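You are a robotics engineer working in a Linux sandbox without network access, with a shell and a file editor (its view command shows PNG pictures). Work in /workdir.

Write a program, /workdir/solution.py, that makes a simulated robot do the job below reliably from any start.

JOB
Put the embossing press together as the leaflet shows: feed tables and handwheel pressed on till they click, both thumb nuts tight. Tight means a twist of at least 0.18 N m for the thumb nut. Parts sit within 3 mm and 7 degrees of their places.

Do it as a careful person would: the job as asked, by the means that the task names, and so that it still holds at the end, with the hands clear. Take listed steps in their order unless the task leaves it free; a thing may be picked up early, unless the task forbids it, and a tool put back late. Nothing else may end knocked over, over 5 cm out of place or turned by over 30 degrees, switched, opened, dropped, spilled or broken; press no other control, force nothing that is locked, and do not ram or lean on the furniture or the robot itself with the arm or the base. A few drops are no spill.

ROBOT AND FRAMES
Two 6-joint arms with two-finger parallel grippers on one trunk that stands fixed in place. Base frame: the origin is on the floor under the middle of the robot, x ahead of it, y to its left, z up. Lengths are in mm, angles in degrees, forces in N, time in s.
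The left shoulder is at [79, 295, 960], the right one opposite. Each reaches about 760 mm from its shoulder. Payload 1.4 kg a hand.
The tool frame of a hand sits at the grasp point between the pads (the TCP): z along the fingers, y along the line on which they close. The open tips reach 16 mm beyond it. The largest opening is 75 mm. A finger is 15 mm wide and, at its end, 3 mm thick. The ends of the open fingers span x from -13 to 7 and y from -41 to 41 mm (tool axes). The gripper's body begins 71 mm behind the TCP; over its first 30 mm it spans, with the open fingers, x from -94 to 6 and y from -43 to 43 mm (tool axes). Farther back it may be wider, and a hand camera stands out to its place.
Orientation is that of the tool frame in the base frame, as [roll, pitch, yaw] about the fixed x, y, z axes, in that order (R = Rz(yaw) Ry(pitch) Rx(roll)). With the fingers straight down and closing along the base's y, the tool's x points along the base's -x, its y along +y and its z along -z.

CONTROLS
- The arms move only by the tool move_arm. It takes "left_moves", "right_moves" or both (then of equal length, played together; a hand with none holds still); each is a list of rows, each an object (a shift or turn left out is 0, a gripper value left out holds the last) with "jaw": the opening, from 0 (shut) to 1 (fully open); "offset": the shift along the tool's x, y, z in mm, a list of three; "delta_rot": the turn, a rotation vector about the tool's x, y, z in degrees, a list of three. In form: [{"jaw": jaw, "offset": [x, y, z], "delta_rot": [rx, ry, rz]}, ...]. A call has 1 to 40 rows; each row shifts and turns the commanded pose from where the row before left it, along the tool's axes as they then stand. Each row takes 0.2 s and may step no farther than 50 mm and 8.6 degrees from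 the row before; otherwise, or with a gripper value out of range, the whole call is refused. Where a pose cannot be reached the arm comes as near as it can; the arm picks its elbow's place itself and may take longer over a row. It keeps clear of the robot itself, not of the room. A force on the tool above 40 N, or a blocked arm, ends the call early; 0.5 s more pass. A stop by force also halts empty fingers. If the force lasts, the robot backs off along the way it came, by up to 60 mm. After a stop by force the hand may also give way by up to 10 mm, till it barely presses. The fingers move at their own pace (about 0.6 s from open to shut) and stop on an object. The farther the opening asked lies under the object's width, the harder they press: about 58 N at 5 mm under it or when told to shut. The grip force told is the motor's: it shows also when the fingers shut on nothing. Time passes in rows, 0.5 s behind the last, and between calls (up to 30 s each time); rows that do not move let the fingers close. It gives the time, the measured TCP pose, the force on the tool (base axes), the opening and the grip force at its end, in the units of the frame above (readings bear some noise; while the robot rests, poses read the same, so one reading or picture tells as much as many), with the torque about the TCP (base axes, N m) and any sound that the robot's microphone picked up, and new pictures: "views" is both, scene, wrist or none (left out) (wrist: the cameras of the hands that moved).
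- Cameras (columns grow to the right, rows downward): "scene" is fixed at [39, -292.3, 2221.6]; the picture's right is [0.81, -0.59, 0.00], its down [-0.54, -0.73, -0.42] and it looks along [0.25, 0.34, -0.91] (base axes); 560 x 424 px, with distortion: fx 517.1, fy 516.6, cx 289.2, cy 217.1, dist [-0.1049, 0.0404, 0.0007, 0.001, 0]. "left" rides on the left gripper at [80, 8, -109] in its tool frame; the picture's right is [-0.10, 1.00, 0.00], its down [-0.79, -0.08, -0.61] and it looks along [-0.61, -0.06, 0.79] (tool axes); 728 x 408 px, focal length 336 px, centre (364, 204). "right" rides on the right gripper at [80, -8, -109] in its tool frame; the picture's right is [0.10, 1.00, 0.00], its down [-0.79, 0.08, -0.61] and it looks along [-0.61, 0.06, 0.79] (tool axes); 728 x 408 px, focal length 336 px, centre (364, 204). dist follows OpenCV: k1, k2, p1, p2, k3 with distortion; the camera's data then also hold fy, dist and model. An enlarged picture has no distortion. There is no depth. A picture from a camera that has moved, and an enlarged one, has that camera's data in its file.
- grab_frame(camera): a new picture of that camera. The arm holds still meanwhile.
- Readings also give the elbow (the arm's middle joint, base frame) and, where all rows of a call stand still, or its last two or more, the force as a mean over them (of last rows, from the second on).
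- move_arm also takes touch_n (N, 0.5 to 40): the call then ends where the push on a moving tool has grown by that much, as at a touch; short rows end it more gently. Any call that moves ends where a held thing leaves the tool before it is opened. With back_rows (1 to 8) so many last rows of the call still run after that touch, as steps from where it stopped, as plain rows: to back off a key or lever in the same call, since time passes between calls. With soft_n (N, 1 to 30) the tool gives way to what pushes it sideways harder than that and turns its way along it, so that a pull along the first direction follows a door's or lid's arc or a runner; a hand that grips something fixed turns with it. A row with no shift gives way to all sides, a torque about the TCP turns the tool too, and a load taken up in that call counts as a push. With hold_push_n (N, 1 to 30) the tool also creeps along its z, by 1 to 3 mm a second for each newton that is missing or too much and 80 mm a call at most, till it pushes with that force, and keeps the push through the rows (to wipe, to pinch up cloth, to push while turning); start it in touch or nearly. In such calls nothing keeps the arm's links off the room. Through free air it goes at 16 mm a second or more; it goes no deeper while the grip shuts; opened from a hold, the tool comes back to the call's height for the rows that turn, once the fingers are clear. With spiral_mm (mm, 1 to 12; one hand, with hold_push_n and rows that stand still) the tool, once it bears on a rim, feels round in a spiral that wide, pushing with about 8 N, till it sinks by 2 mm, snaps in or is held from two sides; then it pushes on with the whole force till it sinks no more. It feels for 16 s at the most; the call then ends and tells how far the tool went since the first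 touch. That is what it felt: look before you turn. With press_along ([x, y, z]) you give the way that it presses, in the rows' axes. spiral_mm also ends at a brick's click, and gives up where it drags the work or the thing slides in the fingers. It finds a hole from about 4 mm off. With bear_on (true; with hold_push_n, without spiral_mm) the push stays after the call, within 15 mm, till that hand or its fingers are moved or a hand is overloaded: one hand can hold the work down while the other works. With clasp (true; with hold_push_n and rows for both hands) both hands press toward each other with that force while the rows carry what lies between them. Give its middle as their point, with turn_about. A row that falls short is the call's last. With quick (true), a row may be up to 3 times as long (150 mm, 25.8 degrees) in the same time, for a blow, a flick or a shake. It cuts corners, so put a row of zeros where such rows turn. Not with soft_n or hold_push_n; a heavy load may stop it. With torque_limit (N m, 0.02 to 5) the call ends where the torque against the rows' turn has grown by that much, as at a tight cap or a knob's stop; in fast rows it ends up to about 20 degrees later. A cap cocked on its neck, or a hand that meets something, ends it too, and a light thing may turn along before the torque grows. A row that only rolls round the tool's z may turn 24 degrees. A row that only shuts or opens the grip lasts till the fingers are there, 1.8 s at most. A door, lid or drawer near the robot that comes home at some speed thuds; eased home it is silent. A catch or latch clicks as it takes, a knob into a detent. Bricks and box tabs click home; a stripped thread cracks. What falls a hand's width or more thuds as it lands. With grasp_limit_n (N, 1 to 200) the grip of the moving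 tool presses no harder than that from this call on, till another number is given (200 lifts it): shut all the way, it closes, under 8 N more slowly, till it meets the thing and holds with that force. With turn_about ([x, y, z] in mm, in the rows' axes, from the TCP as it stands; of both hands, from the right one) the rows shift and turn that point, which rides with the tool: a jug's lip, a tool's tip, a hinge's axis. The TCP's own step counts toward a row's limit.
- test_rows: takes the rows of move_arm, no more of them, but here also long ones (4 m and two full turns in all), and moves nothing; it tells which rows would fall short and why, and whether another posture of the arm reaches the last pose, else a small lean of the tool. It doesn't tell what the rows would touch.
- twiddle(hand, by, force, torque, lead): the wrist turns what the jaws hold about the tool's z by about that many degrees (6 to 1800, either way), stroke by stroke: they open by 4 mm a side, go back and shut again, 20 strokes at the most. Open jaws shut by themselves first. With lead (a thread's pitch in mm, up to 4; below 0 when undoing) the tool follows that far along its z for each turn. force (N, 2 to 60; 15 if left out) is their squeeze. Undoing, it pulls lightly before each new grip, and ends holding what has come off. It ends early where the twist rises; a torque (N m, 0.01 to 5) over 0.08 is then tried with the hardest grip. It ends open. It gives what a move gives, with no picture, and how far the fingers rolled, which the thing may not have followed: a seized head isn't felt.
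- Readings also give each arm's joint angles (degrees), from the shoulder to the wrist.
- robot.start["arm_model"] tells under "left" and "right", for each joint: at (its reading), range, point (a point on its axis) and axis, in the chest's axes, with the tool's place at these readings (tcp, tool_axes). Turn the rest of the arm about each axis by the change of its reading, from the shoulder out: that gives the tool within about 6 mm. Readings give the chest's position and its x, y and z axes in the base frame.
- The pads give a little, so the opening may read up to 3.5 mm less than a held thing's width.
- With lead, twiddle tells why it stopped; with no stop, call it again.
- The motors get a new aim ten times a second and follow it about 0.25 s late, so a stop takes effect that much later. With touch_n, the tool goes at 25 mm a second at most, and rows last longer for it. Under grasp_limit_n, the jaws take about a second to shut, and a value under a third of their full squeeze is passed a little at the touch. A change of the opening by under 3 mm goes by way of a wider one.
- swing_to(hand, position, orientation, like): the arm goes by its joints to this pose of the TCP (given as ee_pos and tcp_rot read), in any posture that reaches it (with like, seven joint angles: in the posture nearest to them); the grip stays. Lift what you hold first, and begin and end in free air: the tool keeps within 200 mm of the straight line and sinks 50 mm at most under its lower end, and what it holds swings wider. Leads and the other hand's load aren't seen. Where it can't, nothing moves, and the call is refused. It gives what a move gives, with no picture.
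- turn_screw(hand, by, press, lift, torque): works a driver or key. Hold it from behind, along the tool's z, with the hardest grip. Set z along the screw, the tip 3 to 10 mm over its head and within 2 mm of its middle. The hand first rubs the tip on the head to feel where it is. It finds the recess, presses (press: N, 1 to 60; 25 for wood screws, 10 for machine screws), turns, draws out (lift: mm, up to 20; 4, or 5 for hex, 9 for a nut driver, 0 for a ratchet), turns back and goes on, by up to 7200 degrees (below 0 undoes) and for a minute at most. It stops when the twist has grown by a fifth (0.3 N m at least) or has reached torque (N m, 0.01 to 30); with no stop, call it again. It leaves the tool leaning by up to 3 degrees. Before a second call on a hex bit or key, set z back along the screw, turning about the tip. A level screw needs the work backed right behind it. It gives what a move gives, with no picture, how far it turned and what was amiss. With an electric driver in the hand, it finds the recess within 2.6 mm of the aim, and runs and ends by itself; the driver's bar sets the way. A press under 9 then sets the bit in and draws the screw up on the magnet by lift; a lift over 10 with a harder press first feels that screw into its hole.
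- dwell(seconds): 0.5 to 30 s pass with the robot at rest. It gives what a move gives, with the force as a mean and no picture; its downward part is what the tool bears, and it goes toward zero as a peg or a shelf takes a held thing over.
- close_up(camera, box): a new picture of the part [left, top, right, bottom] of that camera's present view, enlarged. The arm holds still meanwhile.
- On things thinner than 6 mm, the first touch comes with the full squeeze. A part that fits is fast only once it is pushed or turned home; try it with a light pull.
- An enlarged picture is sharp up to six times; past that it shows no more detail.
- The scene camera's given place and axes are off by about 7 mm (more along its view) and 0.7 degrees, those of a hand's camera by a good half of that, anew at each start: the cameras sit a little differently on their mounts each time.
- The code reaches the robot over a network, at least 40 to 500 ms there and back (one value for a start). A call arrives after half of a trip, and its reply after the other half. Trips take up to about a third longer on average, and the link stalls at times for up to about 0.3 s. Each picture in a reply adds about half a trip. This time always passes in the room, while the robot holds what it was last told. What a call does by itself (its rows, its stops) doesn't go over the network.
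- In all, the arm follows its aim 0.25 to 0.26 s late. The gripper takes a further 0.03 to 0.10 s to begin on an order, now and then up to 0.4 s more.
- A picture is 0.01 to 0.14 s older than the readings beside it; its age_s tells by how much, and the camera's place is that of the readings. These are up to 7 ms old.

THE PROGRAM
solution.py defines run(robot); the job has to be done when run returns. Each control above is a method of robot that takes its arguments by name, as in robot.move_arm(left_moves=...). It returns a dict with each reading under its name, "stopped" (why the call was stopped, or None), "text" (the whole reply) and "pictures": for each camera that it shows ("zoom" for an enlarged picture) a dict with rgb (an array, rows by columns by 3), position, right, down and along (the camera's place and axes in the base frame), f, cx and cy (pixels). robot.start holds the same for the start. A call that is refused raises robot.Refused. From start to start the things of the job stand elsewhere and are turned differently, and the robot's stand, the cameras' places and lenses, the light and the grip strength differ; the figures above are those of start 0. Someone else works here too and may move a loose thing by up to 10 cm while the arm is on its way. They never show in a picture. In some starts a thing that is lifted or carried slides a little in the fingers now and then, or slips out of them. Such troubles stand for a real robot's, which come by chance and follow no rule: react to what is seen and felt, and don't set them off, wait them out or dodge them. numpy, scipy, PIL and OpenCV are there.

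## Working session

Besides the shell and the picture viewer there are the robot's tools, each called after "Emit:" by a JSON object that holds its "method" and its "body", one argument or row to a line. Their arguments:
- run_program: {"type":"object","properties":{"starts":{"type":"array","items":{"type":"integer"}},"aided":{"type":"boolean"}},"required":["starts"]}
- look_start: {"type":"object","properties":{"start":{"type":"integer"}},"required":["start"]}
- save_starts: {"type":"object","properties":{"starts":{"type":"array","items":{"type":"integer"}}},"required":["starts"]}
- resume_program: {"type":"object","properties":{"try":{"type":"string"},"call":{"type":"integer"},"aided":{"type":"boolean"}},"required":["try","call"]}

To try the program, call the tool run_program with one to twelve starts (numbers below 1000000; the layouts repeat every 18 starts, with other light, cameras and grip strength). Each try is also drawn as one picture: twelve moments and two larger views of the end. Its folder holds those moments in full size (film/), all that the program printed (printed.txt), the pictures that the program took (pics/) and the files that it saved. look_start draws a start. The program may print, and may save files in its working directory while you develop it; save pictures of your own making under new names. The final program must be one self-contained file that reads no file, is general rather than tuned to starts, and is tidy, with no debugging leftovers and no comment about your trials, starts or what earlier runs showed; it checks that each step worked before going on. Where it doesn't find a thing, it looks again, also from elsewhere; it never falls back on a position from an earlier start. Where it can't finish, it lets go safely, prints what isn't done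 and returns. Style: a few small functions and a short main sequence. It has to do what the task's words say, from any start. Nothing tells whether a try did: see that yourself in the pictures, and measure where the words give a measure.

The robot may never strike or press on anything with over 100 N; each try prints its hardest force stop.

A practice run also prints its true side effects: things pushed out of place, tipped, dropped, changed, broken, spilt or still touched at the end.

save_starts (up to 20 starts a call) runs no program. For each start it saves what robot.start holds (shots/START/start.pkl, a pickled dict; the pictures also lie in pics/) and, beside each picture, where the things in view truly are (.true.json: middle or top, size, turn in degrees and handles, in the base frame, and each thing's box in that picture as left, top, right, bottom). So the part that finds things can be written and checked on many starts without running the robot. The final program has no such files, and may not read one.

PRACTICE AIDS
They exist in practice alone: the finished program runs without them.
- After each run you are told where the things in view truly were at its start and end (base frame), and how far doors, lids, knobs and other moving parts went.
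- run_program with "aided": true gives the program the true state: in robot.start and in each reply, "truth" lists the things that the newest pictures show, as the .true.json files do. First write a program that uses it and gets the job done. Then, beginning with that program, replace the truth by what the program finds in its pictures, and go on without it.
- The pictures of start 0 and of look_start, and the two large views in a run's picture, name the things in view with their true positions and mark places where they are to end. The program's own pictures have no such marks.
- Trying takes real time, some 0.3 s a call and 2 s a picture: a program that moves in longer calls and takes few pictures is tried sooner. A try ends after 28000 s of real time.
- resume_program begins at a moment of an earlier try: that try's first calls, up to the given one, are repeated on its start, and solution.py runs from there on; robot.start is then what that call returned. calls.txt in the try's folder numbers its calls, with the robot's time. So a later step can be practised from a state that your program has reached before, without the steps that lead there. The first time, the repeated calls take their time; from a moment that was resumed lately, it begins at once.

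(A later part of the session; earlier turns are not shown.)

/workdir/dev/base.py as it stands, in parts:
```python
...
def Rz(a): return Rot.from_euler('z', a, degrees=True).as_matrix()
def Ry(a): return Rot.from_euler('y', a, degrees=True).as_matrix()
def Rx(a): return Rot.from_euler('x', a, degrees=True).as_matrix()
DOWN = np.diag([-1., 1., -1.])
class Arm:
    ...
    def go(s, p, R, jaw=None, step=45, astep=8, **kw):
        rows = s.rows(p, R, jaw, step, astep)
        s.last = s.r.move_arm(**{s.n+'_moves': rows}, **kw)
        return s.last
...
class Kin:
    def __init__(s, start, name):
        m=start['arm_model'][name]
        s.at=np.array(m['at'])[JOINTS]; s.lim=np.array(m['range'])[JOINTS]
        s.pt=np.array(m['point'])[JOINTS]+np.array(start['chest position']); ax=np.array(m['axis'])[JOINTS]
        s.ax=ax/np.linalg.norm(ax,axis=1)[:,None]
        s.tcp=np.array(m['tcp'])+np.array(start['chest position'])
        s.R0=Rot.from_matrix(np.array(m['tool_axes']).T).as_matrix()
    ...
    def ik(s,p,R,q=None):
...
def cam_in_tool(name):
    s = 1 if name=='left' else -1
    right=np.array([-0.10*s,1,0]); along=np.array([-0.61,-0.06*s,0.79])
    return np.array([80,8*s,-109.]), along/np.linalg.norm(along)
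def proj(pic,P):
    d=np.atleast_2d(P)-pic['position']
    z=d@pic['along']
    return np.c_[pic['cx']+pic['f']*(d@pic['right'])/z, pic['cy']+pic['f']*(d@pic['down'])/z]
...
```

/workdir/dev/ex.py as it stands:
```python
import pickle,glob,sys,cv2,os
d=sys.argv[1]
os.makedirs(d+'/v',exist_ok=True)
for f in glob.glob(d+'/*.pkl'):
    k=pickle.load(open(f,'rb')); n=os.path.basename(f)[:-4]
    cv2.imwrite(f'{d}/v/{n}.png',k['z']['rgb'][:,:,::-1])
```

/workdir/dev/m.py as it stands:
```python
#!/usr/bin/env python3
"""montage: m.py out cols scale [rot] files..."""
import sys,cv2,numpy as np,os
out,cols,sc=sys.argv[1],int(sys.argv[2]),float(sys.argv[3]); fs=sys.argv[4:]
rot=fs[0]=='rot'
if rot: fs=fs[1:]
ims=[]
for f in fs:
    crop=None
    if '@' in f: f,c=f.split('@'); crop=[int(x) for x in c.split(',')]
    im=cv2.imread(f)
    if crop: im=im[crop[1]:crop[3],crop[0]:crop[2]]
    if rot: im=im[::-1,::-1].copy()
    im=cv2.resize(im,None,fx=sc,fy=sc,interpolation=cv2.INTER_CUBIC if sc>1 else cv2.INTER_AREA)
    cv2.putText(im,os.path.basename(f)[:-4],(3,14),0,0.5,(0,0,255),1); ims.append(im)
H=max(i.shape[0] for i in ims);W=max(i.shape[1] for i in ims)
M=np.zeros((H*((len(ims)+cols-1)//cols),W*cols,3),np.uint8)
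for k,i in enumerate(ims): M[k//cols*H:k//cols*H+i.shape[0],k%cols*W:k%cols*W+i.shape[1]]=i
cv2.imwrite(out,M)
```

View /workdir/dev/a.png

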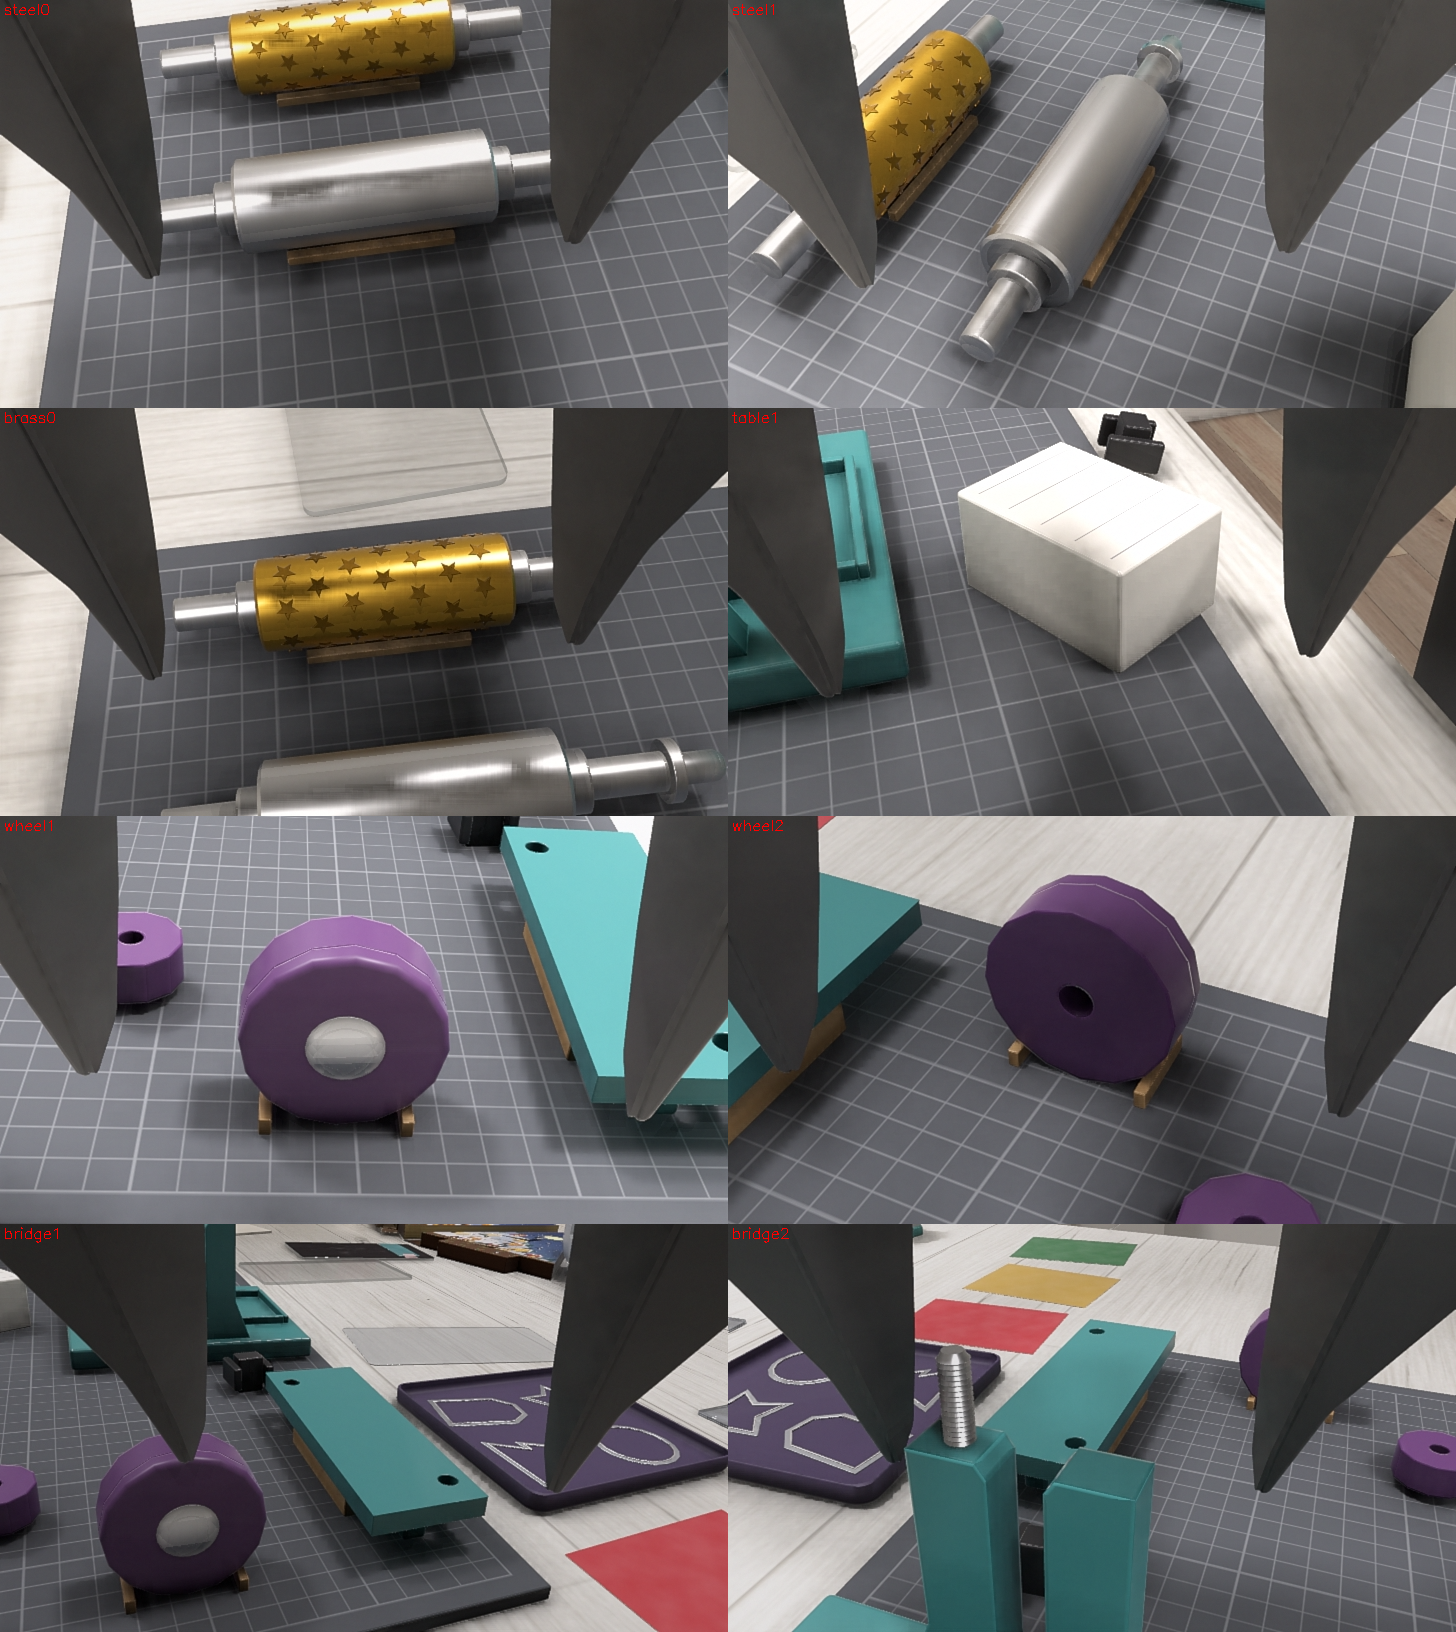

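```bash
cd /workdir; cat > dev/vis.py <<'E'
import numpy as np, cv2
from scipy.spatial import ConvexHull
def rodr(v): return cv2.Rodrigues(np.asarray(v,float))[0]
def pose(p=(0,0,0),R=None):
    T=np.eye(4); T[:3,3]=p
    if R is not None: T[:3,:3]=R
    return T
def rot(axis,deg): return pose(R=rodr(np.eye(3)['xyz'.index(axis)]*np.radians(deg)))
def inv(T): return pose(-T[:3,:3].T@T[:3,3],T[:3,:3].T)
def apply(T,P): return np.asarray(P,float)@T[:3,:3].T+T[:3,3]
def box(x0,x1,y0,y1,z0,z1): return np.array([(x,y,z) for x in(x0,x1) for y in(y0,y1) for z in(z0,z1)],float)
def ring(r,z,x=0,y=0,n=32):
    a=np.arange(n)*2*np.pi/n
    return np.c_[x+r*np.cos(a),y+r*np.sin(a),np.full(n,float(z))]
def rod(r,z0,z1,x=0,y=0,n=32): return np.vstack([ring(r,z0,x,y,n),ring(r,z1,x,y,n)])
def slab(x0,x1,yz): return np.array([(x,y,z) for x in(x0,x1) for y,z in yz],float)
def paired(S): return S+[v*[-1,-1,1] for v in S]
class Shape:
    def __init__(s,solids,marks=(),step=1.5):
        s.planes=[]; E=[]; off=0
        for V in solids:
            h=ConvexHull(V); eq=h.equations
            s.planes.append(np.unique(eq.round(5)+0.0,axis=0))
            for f,tri in enumerate(h.simplices):
                for k,g in enumerate(h.neighbors[f]):
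                    if g>f and eq[f,:3]@eq[g,:3]<0.9999:
                        i,j=np.delete(tri,k); E.append((off+i,off+j,eq[f,:3],eq[g,:3],False))
            off+=len(V)
        for V,n in marks:
            for i in range(len(V) if len(V)>2 else 1): E.append((off+i,off+(i+1)%len(V),np.array(n,float),np.array(n,float),True))
            off+=len(V)
        s.V=np.vstack(list(solids)+[m[0] for m in marks])
        rows=[]
        for i,j,a,b,m in E:
            n=max(1,round(np.linalg.norm(s.V[i]-s.V[j])/step))
            rows+=[(i,j,(k+.5)/n,*a,*b,m) for k in range(n)]
        r=np.array(rows); I,J,t=r[:,0].astype(int),r[:,1].astype(int),r[:,2:3]; A,B,mark=r[:,3:6],r[:,6:9],r[:,9]>0
        P=s.V[I]*(1-t)+s.V[J]*t; D=s.V[J]-s.V[I]; D/=np.linalg.norm(D,axis=1)[:,None]
        c=(A*B).sum(1)[:,None]
        ta=(B-c*A); tb=(A-c*B); ta/=np.linalg.norm(ta,axis=1)[:,None]+1e-9; tb/=np.linalg.norm(tb,axis=1)[:,None]+1e-9
        overA=s.depth(P+.05*A-.15*ta)>0; overB=s.depth(P+.05*B-.15*tb)>0; out=s.depth(P+.1*(A+B))>0
        keep=mark|~(overA|overB|out)|((overA!=overB)&out)
        s.I,s.J,s.t,s.P,s.D,s.A,s.B=I[keep],J[keep],t[keep],P[keep],D[keep],A[keep],B[keep]
        s.smooth=((c[:,0]>.86)&~mark)[keep]
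    def depth(s,P):
        return np.max([-(P@q[:,:3].T+q[:,3]).max(1) for q in s.planes],axis=0)
    def hides(s,C,P,grow=-.12):
        hid=np.zeros(len(P),bool)
        for q in s.planes:
            a=q[:,:3]@C+q[:,3]-grow; b=(P-C)@q[:,:3].T+1e-12; t=-a/b
            hid|=np.where(b<0,t,0).max(1)<np.where(b>0,t,1).min(1).clip(max=1)
        return hid
    def seen(s,C):
        fa,fb=((C-s.P)*s.A).sum(1)>0,((C-s.P)*s.B).sum(1)>0
        k=np.flatnonzero(np.where(s.smooth,fa!=fb,fa|fb))
        return k[~s.hides(C,s.P[k])]
class View:
    def __init__(s,pic,T=None):
        s.rgb=pic['rgb']; s.f=pic['f']; s.c=np.array([pic['cx'],pic['cy']])-.5
        R=np.c_[pic['right'],pic['down'],pic['along']]; u,_,vt=np.linalg.svd(R)
        s.T=pose(pic['position'],u@vt) if T is None else T
        s.img=np.log(cv2.GaussianBlur(s.rgb.astype(np.float32),(0,0),.7)+25)
    def px(s,Pc): return s.f*Pc[...,:2]/Pc[...,2:]+s.c
    def project(s,shape,T,k):
        Pc=apply(T,shape.P[k]); u=s.px(Pc); d=s.px(Pc+shape.D[k]@T[:3,:3].T*.1)-u
        d/=np.linalg.norm(d,axis=1)[:,None]+1e-9
        return Pc,u,np.c_[-d[:,1],d[:,0]]
    def visible(s,shape,T,others=()):
        k=shape.seen(inv(T)[:3,3]); Pc=apply(T,shape.P[k]); u=s.px(Pc)
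        ok=(Pc[:,2]>20)&(u>3).all(1)&(u<np.array(s.rgb.shape[1::-1])-4).all(1)
        for sh,To,grow in others:
            Ti=inv(To); ok&=~sh.hides(Ti[:3,3],apply(Ti,Pc),grow)
        return k[ok]
    def steps(s,u,n,reach):
        r=np.arange(-reach-2,reach+3); t=np.c_[n[:,1],-n[:,0]]
        prof=0
        for o in(-1.5,0,1.5):
            g=((u+o*t)[:,None]+r[None,:,None]*n[:,None]).astype(np.float32)
            prof=prof+cv2.remap(s.img,g[...,0],g[...,1],cv2.INTER_LINEAR,borderMode=cv2.BORDER_REPLICATE)/3
        g=np.linalg.norm(prof[:,2:]-prof[:,:-2],axis=2)
        a,b,c=g[:,:-2],g[:,1:-1],g[:,2:]
        peak=(b>a)&(b>=c)
        return r[2:-2]+np.where(peak,.5*(a-c)/np.minimum(a-2*b+c,-1e-9),0), np.where(peak,b,0)
def pick(at,strength,now,sigma):
    w=strength**2/(strength**2+.12**2)*np.exp(-.5*((at-now[:,None])/sigma)**2)
    j=w.argmax(1); i=np.arange(len(j))
    return at[i,j]-now,w[i,j]
def jac(f,Pc,n,centre):
    g=np.c_[n,-(n*Pc[:,:2]).sum(1)/Pc[:,2]]*f/Pc[:,2:]
    return np.c_[g,np.cross(Pc-centre,g)]
def nudge(T,d):
    return pose(T[:3,3]+d[:3],rodr(d[3:])@T[:3,:3])
def fit(v,shape,T,others=(),sigmas=(8,4,2,1.2),prior=(30,.2)):
    T0=T
    W=np.diag([1/prior[0]**2]*3+[1/prior[1]**2]*3)*20
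    for sg in sigmas:
        k=v.visible(shape,T,others)
        if len(k)<10: return T,0
        _,u0,n=v.project(shape,T,k); at,st=v.steps(u0,n,int(2.5*sg)+1)
        for it in range(6):
            Pc=apply(T,shape.P[k]); r,w=pick(at,st,((v.px(Pc)-u0)*n).sum(1),sg)
            J=jac(v.f,Pc,n,T[:3,3]); w2=w/sg**2
            e=np.r_[T0[:3,3]-T[:3,3],cv2.Rodrigues(T0[:3,:3]@T[:3,:3].T)[0].ravel()]
            T=nudge(T,np.linalg.solve(J.T@(J*w2[:,None])+W,J.T@(w2*r)+W@e))
    return T,w.mean()
def slide(v,shape,T,reach,others=(),bins=8):
    """best image shift of the projected edges"""
    if not hasattr(v,'maps'):
        gx,gy=cv2.Sobel(v.img,-1,1,0)/4,cv2.Sobel(v.img,-1,0,1)/4; v.maps=[]
        for b in range(bins):
            a=b*np.pi/bins
            along=np.linalg.norm(gx*np.cos(a)+gy*np.sin(a),axis=2); across=np.linalg.norm(gy*np.cos(a)-gx*np.sin(a),axis=2)
            m=np.maximum(along-1.5*across,0); m=m*m/(m*m+.15**2)
            v.maps.append(np.pad(cv2.GaussianBlur(cv2.dilate(m.astype(np.float32),np.ones((3,3))),(0,0),1.5),200))
    k=v.visible(shape,T,others); k=k[::max(1,len(k)//400)]
    _,u,n=v.project(shape,T,k); b=np.round(np.arctan2(n[:,1],n[:,0])/np.pi*bins).astype(int)%bins
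    S=np.zeros((2*reach+1,)*2,np.float32)
    for (x,y),i in zip(u.round().astype(int)+200,b): S+=v.maps[i][y-reach:y+reach+1,x-reach:x+reach+1]
    y,x=np.unravel_index(S.argmax(),S.shape)
    a=T[:3,3]/np.linalg.norm(T[:3,3]); c=np.r_[(v.px(T[:3,3])+[x-reach,y-reach]-v.c)/v.f,1]; c/=np.linalg.norm(c)
    return pose(R=rodr(np.cross(a,c)))@T,S.max()/max(len(k),1)
def draw(v,items,name=None,sc=1):
    im=cv2.resize(v.rgb[:,:,::-1],None,fx=sc,fy=sc,interpolation=cv2.INTER_CUBIC)
    for it in items:
        shape,T=it[:2]; k=v.visible(shape,T,it[2] if len(it)>2 else ())
        for u in (v.px(apply(T,shape.P[k]))+.5)*sc-.5: cv2.circle(im,(int(round(u[0]*8)),int(round(u[1]*8))),5,(0,0,255),-1,cv2.LINE_AA,3)
    if name: cv2.imwrite(name,im)
    return im
E
cat > dev/cal.py <<'E'
import sys,pickle; sys.path.insert(0,'/workdir/dev')
from vis import *
np.set_printoptions(precision=2,suppress=True,linewidth=160)
def calibrate(build,par,free,views,poses,sigmas=(4,3,2,1.5,1.2,1,1),others=None,pp=1e-4):
    for sg in sigmas:
        sh=Shape(*build(par))
        def verts(p):
            b=build(p); return np.vstack(list(b[0])+[m[0] for m in b[1]])
        dV=[(verts({**par,n:par[n]+1e-3})-sh.V)/1e-3 for n in free]
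        m=len(free); N=m+6*len(views); H=np.eye(N)*pp; g=np.zeros(N); H[:m,:m]+=np.eye(m)*.05; sc=[]
        for i,v in enumerate(views):
            T=poses[i]; k=v.visible(sh,T,others[i] if others else ()); Pc,u,n=v.project(sh,T,k); at,st=v.steps(u,n,int(2.5*sg)+1)
            r,w=pick(at,st,np.zeros(len(k)),sg); Jp=jac(v.f,Pc,n,T[:3,3]); J=np.zeros((len(k),N)); J[:,m+6*i:m+6*i+6]=Jp
            for a,d in enumerate(dV): J[:,a]=(Jp[:,:3]*((d[sh.I[k]]*(1-sh.t[k])+d[sh.J[k]]*sh.t[k])@T[:3,:3].T)).sum(1)
            H+=J.T@(J*w[:,None]); g+=J.T@(w*r); sc.append(w.mean())
        d=np.linalg.solve(H,g)
        for a,n in enumerate(free): par[n]+=d[a]
        for i in range(len(views)): poses[i]=nudge(poses[i],d[m+6*i:m+6*i+6])
    print({n:round(float(par[n]),2) for n in par},np.array(sc))
    return Shape(*build(par))
def load(tag,run='runs/005_start12'): return pickle.load(open(f'/workdir/{run}/{tag}.pkl','rb'))
def coarse(v,sh,T,reach=90,rolls=(-6,-3,0,3,6),others=()):
    c=[]
    for a in rolls:
        T1,s=slide(v,sh,pose(R=rodr(T[:3,3]/np.linalg.norm(T[:3,3])*np.radians(a)))@T,reach,others)
        c.append(fit(v,sh,T1,others,sigmas=(6,4,2.5,1.5)))
    return max(c,key=lambda x:x[1])
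def sheet(ims,name,cols=2):
    ims=[i[::-1,::-1] for i in ims]
    while len(ims)%cols: ims.append(ims[0]*0)
    cv2.imwrite(name,np.vstack([np.hstack(ims[i:i+cols]) for i in range(0,len(ims),cols)]))
def frame(p):
    g=type('G',(),p)
    S=[box(g.x0,g.x1,-g.y1,g.y1,g.h,g.slot)]
    for s in(1,-1):
        S+=[slab(g.x0,g.x1,[(s*g.y0,g.slot),(s*g.y1,g.slot),(s*g.y1,g.top),(s*(g.y0+g.ch),g.top),(s*g.y0,g.top-g.ch)]),
            slab(g.x0,g.x1,[(s*g.y1,g.h),(s*g.y2,g.h),(s*g.y1,g.z2)]),
            box(s*g.px,s*(g.px+g.rw),g.pc-g.py-g.rw,g.pc+g.py+g.rw,g.h,g.rh),
            box(-g.px,g.px,g.pc+s*g.py,g.pc+s*(g.py+g.rw),g.h,g.rh)]
    S.append(np.vstack([rod(g.sr,g.top,g.st-2,g.sx,g.sy,16),ring(g.sr-1.5,g.st,g.sx,g.sy,16)]))
    return [box(-g.bx,g.bx,-g.by,g.by,0,g.h)]+paired(S),[]
if __name__=='__main__':
    par=dict(bx=62,by=66,h=12,x0=44,x1=56,y0=5.5,y1=21,y2=29,z2=36,slot=22,top=78,ch=2,px=29.5,py=20.5,pc=37,rw=3,rh=16,sr=3,st=97,sx=50,sy=14)
    tags=[f'frame{i}' for i in range(6)]+[f'frameR{i}' for i in range(3)]
    views=[View(load(t)['z']) for t in tags]; sh=Shape(*frame(par))
    W=pose([380,0,766])@rot('z',-90)
    poses=[coarse(v,sh,inv(v.T)@W)[0] for v in views]
    for rep in range(3): sh=calibrate(frame,par,[n for n in par if n not in('by',)],views,poses,sigmas=(4,4,3,3,2,2,1.5,1.2,1,1))
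    for v,T in zip(views,poses):
        C=W@inv(T); print(C[:3,3]-v.T[:3,3],np.degrees(cv2.Rodrigues(C[:3,:3]@v.T[:3,:3].T)[0].ravel()))
    pickle.dump((par,poses),open('dev/frame.pkl','wb'))
    sheet([draw(v,[(sh,T)]) for v,T in list(zip(views,poses))[1:5]],'dev/a.png')
E
time python3 dev/cal.py
```

```text
{'bx': 61.76, 'by': 66.0, 'h': 10.51, 'x0': 44.28, 'x1': 55.96, 'y0': 5.51, 'y1': 21.51, 'y2': 29.89, 'z2': 34.13, 'slot': 24.34, 'top': 76.69, 'ch': 2.03, 'px': 30.92, 'py': 22.09, 'pc': 37.39, 'rw': 0.17, 'rh': 14.08, 'sr': 2.97, 'st': 95.25, 'sx': 50.02, 'sy': 13.53} [0.73 0.7  0.66 0.68 0.69 0.68 0.77 0.69 0.72]
{'bx': 61.74, 'by': 66.0, 'h': 10.57, 'x0': 44.28, 'x1': 55.97, 'y0': 5.51, 'y1': 21.51, 'y2': 29.88, 'z2': 34.16, 'slot': 24.38, 'top': 76.73, 'ch': 2.04, 'px': 30.92, 'py': 22.09, 'pc': 37.4, 'rw': 0.16, 'rh': 14.13, 'sr': 2.98, 'st': 95.18, 'sx': 50.03, 'sy': 13.54} [0.74 0.7  0.66 0.68 0.7  0.68 0.77 0.69 0.72]
{'bx': 61.74, 'by': 66.0, 'h': 10.58, 'x0': 44.28, 'x1': 55.98, 'y0': 5.51, 'y1': 21.51, 'y2': 29.88, 'z2': 34.17, 'slot': 24.39, 'top': 76.74, 'ch': 2.04, 'px': 30.92, 'py': 22.1, 'pc': 37.4, 'rw': 0.16, 'rh': 14.14, 'sr': 2.98, 'st': 95.19, 'sx': 50.03, 'sy': 13.54} [0.74 0.7  0.66 0.68 0.7  0.68 0.77 0.69 0.72]
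[ 2.69  1.91 -6.39] [ 3.71 -0.38 -0.23]
[ 1.46  1.21 -1.04] [ 3.61 -0.23 -0.26]
[ 4.46 -0.33  1.53] [ 3.43  0.39 -0.48]
[ 5.65 -1.18 -1.06] [ 3.25  0.51 -0.64]
[ 2.    3.37 -1.04] [ 3.28  1.76 -0.15]
[ 3.51  4.92 -4.94] [3.56 0.26 1.02]
[-7.43 -1.71 -7.97] [ 2.01 -0.18  0.88]
[ -4.2   -2.51 -12.59] [ 2.35 -0.5   1.06]
[ 1.81  1.45 -9.11] [ 2.06 -0.66  1.41]
real	0m10.781s
user	0m15.146s
sys	0m0.756s
```

View /workdir/dev/a.png

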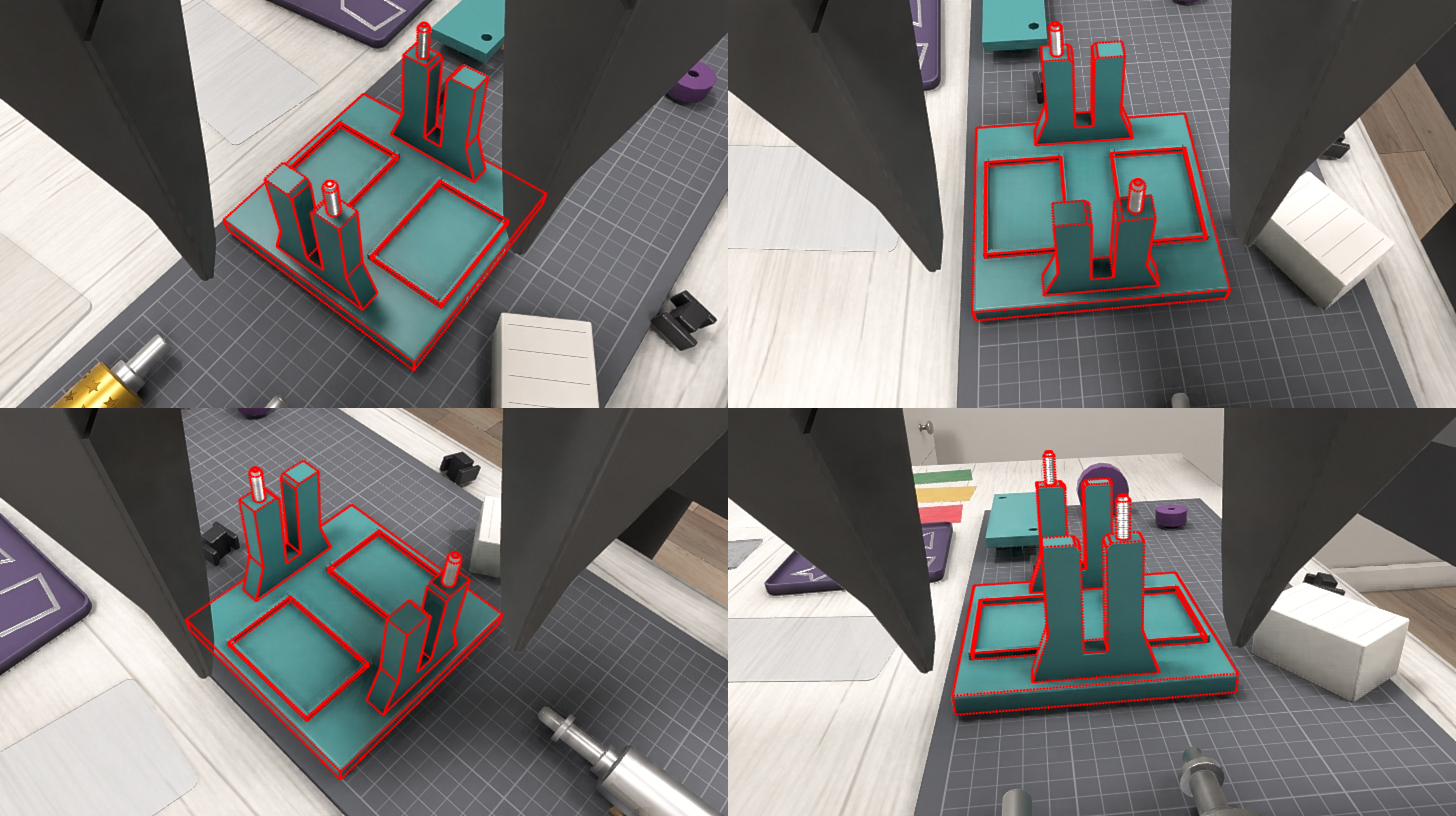

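```bash
cd /workdir; cat > dev/cal2.py <<'E'
from cal import *
def X(V): return V[:,[2,0,1]]
def roller(p):
    g=type('G',(),p)
    S=[X(rod(g.r,-g.b,g.b)),X(rod(g.rs,-g.s,g.s)),X(rod(g.rj,-g.j,g.j))]
    if 'c' in p: S=S[:2]+[X(rod(g.rj,-g.j,g.c)),X(rod(g.rc,g.c,g.c2)),X(np.vstack([rod(g.rt,g.c2,g.t-1.5),ring(g.rt-1.2,g.t)]))]
    return S,[]
def block(p):
    g=type('G',(),p)
    return [box(-g.wx,g.wx,-g.wy,g.wy,-g.wz,g.wz)]+paired([box(g.wx,g.fx,-g.fy,g.fy,g.f0,g.f1)]),[]
def table(p):
    g=type('G',(),p)
    return [box(-g.x,g.x,-g.y,g.y,-g.z,g.z)],[]
def nut(p):
    g=type('G',(),p)
    return [rod(g.r,-g.h,g.h,n=14)],[(ring(g.b,g.h,n=16),(0,0,1))]
def wheel(p):
    g=type('G',(),p)
    return [X(rod(g.r,-g.h,g.h))],[(X(ring(g.b,-g.h,n=16)),(-1,0,0)),(X(ring(g.c,g.h,n=16)),(1,0,0))]
def bridge(p):
    g=type('G',(),p)
    return [box(-g.x,g.x,-g.y,g.y,0,g.z)]+paired([box(g.l0,g.l1,-g.ly,g.ly,-g.lz,0)]),[(ring(g.b,g.z,s*g.hx,s*g.hy,16),(0,0,1)) for s in(1,-1)]
jobs=dict(
 steel=(roller,dict(r=14,b=36,rs=8,s=43,rj=5,j=62,c=63,c2=66,rc=8,rt=4,t=78),'j',['steel0','steel1','steel2'],pose([351,190,780])@rot('z',-90)),
 brass=(roller,dict(r=14,b=36,rs=8,s=43,rj=5,j=62),'j',['brass0','brass1','steel0'],pose([416,190,780])@rot('z',-90)),
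 block=(block,dict(wx=7,wy=5,wz=9.5,fx=10.5,fy=10,f0=-6,f1=7),'fy',['block0','block1','block2','block3'],pose([398,-98,775.5])@rot('z',-174)),
 table=(table,dict(x=29,y=20,z=15.5),'x',['table0','table1'],pose([262,38,781.5])@rot('z',121)),
 nut=(nut,dict(r=14,h=8,b=3.3),'r',['nut0','nut1'],pose([286,-198,774])@rot('z',142)),
 wheel=(wheel,dict(r=24,h=9,b=4.2,c=9),'r',['wheel0','wheel1','wheel2'],pose([341,-245,790])@rot('z',-90)),
 bridge=(bridge,dict(x=64,y=22,z=8,l0=45,l1=55,ly=4.5,lz=12,b=3.6,hx=50,hy=13.5),'x',['bridge0','bridge1','bridge2'],pose([420,-195,780])@rot('z',-90)))
if __name__=='__main__':
  ims=[]
  for name in sys.argv[1:] or jobs:
    b,par,fixed,tags,W=jobs[name]
    L=[load(t) for t in tags]; views=[View(l['z']) for l in L]; sh=Shape(*b(par),step=1)
    poses=[coarse(v,sh,inv(pose(v.T[:3,3]+([3,1,-3] if l['hand']=='left' else [-4,0,-9]),rot('x',3.5 if l['hand']=='left' else 2)[:3,:3]@v.T[:3,:3]))@W,60,(-2,0,2))[0] for v,l in zip(views,L)]
    print(name); sh=calibrate(b,par,[n for n in par if n!=fixed],views,poses,sigmas=(5,4,4,3,3,2,2,1.5,1.2,1,1),pp=1e-3)
    for v,T in zip(views,poses):
        print('  dist',np.linalg.norm(T[:3,3]).round(1))
        u=v.px(T[:3,3]).astype(int); h=(200,130) if name not in('steel','brass','bridge') else (280,180)
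        im=np.pad(draw(v,[(sh,T)]),((300,300),(300,300),(0,0)))[u[1]+300-h[1]:u[1]+300+h[1],u[0]+300-h[0]:u[0]+300+h[0]]
        ims.append(cv2.resize(im,(400,260),interpolation=cv2.INTER_AREA))
  sheet(ims,'dev/a.png',4)
E
cd dev; python3 cal2.py; cd ..; python3 dev/cal2.py >/dev/null
cat dev/base.py > solution.py; cat >> solution.py <<'E'
def run(robot):
    A={n:Arm(robot,n) for n in('left','right')}; K={n:Kin(robot.start,n) for n in A}
    def view(tag,n,T,d,yaw,pitch,zoom,roll=0,up=900):
        a=A[n]; T=np.array(T,float)
        R=Rz(yaw)@Ry(-pitch)@Rx(roll)@DOWN
        c,al=cam_in_tool(n); p=T-R@(c+d*al)
        q,m=K[n].ik(p,R)
        if m<1 or p[2]<815: print('skip',tag,m,p.round()); return
        top=max(a.p[2],p[2],up)
        rows=a.rows([*a.p[:2],top],a.R)+a.rows([*p[:2],top],R)+a.rows(p,R)+[{}]*2
        r=robot.move_arm(**{n+'_moves':rows},views='wrist')
        if r['stopped']: print(tag,r['stopped'])
        pic=r['pictures'][n]; u=proj(pic,T)[0]; w,h=364/zoom,204/zoom
        z=robot.close_up(camera=n,box=[int(u[0]-w),int(u[1]-h),int(u[0]+w),int(u[1]+h)])
        keep(tag,dict(r=r,z=z['pictures']['zoom'],box=[int(u[0]-w),int(u[1]-h),int(u[0]+w),int(u[1]+h)],hand=n,cmd=(p,R)))
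    A['right'].go([250,-350,990],DOWN)
    for i,(y,p,d) in enumerate([(0,0,230),(-50,-10,250)]): view(f'rim{i}','left',[343,-10,780],d,y,p,3.5)
    for i,(y,p,d) in enumerate([(-100,30,240)]): view(f'up{i}','left',[380,50,830],d,y,p,3.5)
    for n,y in(('left',330),('right',-400)):
        A[n].go([*A[n].p[:2],950],DOWN); A[n].go([470,y,900],Ry(-15)@DOWN)
        for j in(1,.5,0,1):
            r=robot.move_arm(**{n+'_moves':[{'jaw':j}]*5},views='wrist')
            z=robot.close_up(camera=n,box=[200,100,528,284])
            keep(f'jaw_{n}_{j}',dict(r=r,z=z['pictures']['zoom'],hand=n))
    for i,(yl,pl) in enumerate([(0,0),(45,0),(90,0),(135,0),(-45,0),(-90,0),(0,50)]):
        A['left'].go([*A['left'].p[:2],940],A['left'].R); A['left'].go([280,140,940],Rz(yl)@Ry(-pl)@DOWN)
        view(f'grip{i}','right',[290,140,975],380,90,45,1.8,up=0)
E
```

```text
steel
{'r': 13.89, 'b': 36.1, 'rs': 7.95, 's': 42.96, 'rj': 5.03, 'j': 62.0, 'c': 62.82, 'c2': 65.89, 'rc': 7.84, 'rt': 4.0, 't': 77.82} [0.46 0.64 0.61]
  dist 225.7
  dist 225.1
  dist 228.0
brass
{'r': 13.98, 'b': 36.26, 'rs': 7.97, 's': 42.96, 'rj': 5.01, 'j': 62.0} [0.62 0.7  0.7 ]
  dist 230.6
  dist 230.4
  dist 271.7
block
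{'wx': 7.1, 'wy': 4.93, 'wz': 9.53, 'fx': 10.7, 'fy': 10.0, 'f0': -5.73, 'f1': 5.9} [0.72 0.62 0.61 0.66]
  dist 228.7
  dist 237.2
  dist 265.9
  dist 267.4
table
{'x': 29.0, 'y': 20.03, 'z': 15.06} [0.79 0.73]
  dist 232.5
  dist 238.1
nut
{'r': 14.0, 'h': 7.51, 'b': 3.37} [0.54 0.56]
  dist 232.8
  dist 216.8
wheel
{'r': 24.0, 'h': 8.74, 'b': 4.35, 'c': 9.07} [0.55 0.55 0.61]
  dist 225.8
  dist 236.6
  dist 238.9
bridge
{'x': 64.0, 'y': 21.8, 'z': 7.8, 'l0': 45.0, 'l1': 54.2, 'ly': 4.25, 'lz': 11.31, 'b': 3.5, 'hx': 49.94, 'hy': 13.42} [0.78 0.87 0.74]
  dist 230.1
  dist 279.3
  dist 280.8
```

View /workdir/dev/a.png

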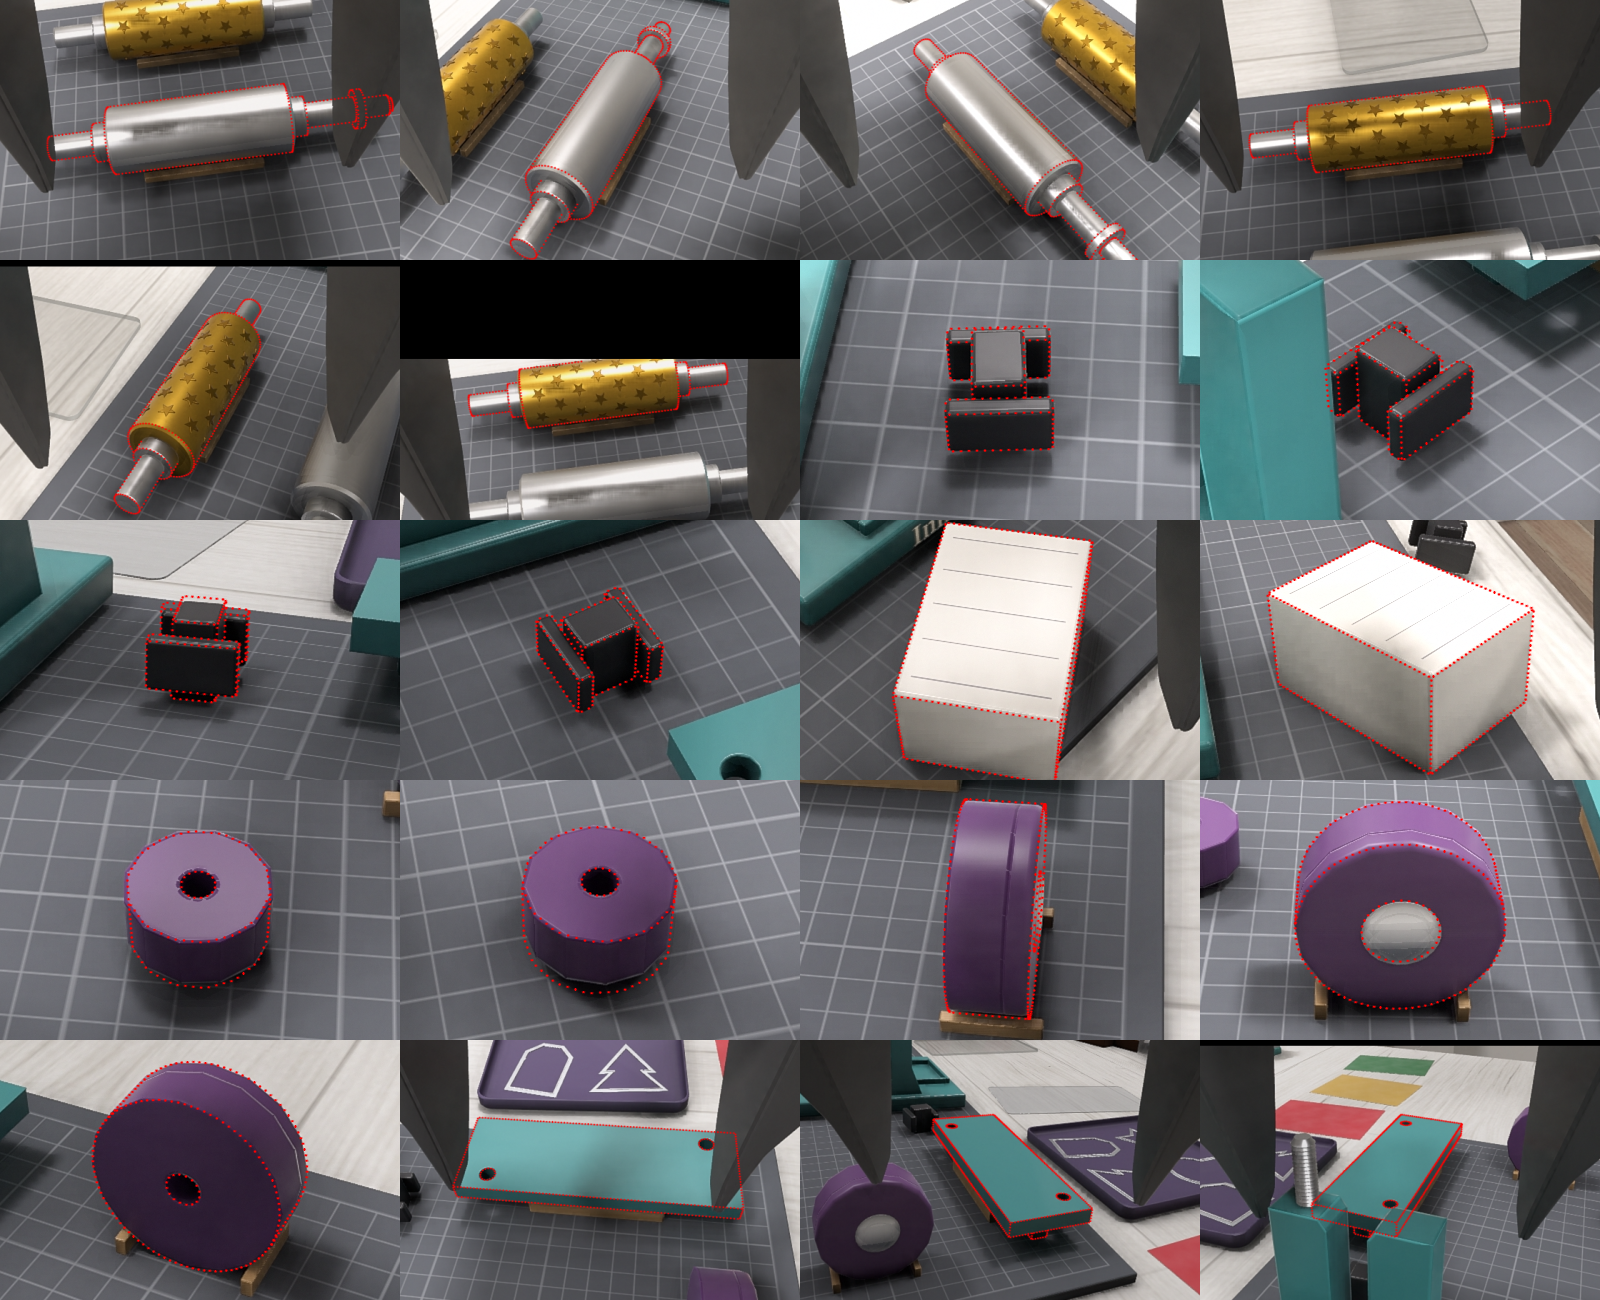

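Emit:
{"method": "run_program", "body": {
  "starts": [12]
}}

```text
start 12: the program ran to its end; ended at 101 s after 55 calls; force stops 0; side effects: none; picture: runs/006_start12/film.png
truly, at the start (base frame, mm): press frame middle [380.0, 0.0, 814.0], turned -90.0 degrees; steel roller middle [351.0, 182.0, 780.0], turned 180.0 degrees; brass roller middle [416.0, 190.0, 780.0], turned 180.0 degrees; bearing block middle [224.0, -40.0, 770.0], turned -100.0 degrees; bearing block middle [398.0, -98.0, 775.0], turned -174.0 degrees; bridge bar middle [420.0, -195.0, 778.0], turned -90.0 degrees; feed table middle [222.0, 217.0, 780.0], turned -177.0 degrees; thumb nut middle [286.0, -198.0, 774.0], turned 142.0 degrees; feed table middle [262.0, 38.0, 781.0], turned 121.0 degrees; thumb nut middle [226.0, -174.0, 770.0], turned 59.0 degrees; handwheel middle [341.0, -245.0, 790.0], turned 180.0 degrees; grey kit board middle [345.0, 0.0, 765.0], turned -90.0 degrees; rest block middle [420.0, -195.0, 773.0], turned -90.0 degrees; cutting plate middle [545.0, 181.0, 761.0], turned -85.0 degrees; tag die middle [512.0, -149.0, 764.0], turned -98.0 degrees; tree die middle [517.0, -203.0, 764.0], turned -84.0 degrees
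truly, at the end (base frame, mm): press frame middle [380.0, 0.0, 814.0], turned -90.0 degrees; steel roller middle [351.0, 182.0, 780.0], turned 180.0 degrees; brass roller middle [416.0, 190.0, 780.0], turned 180.0 degrees; bearing block middle [398.0, -98.0, 775.0], turned -174.0 degrees; bridge bar middle [420.0, -195.0, 778.0], turned -90.0 degrees; feed table middle [222.0, 217.0, 780.0], turned -177.0 degrees; thumb nut middle [286.0, -198.0, 774.0], turned 142.0 degrees; feed table middle [262.0, 38.0, 781.0], turned 121.0 degrees; thumb nut middle [226.0, -174.0, 770.0], turned 59.0 degrees; handwheel middle [341.0, -245.0, 790.0], turned 180.0 degrees; grey kit board middle [345.0, 0.0, 765.0], turned -90.0 degrees; rest block middle [420.0, -195.0, 773.0], turned -90.0 degrees; cutting plate middle [545.0, 181.0, 761.0], turned -85.0 degrees; tag die middle [512.0, -149.0, 764.0], turned -98.0 degrees; tree die middle [517.0, -203.0, 764.0], turned -84.0 degrees; die tray middle [540.0, -175.0, 765.0], turned -87.0 degrees
```

```bash
cd /workdir; cat runs/006_start12/printed.txt; python3 dev/ex.py runs/006_start12; P=runs/006_start12/v;  python3 dev/m.py dev/a.png 2 1 rot $P/rim1.png $P/up0.png $P/jaw_left_1.png $P/jaw_left_0.png; python3 dev/m.py dev/b.png 3 1.2 rot $(for i in 0 1 2 4 5 6; do echo $P/grip$i.png@150,0,580,408; done)
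```

```text
(no output)
```

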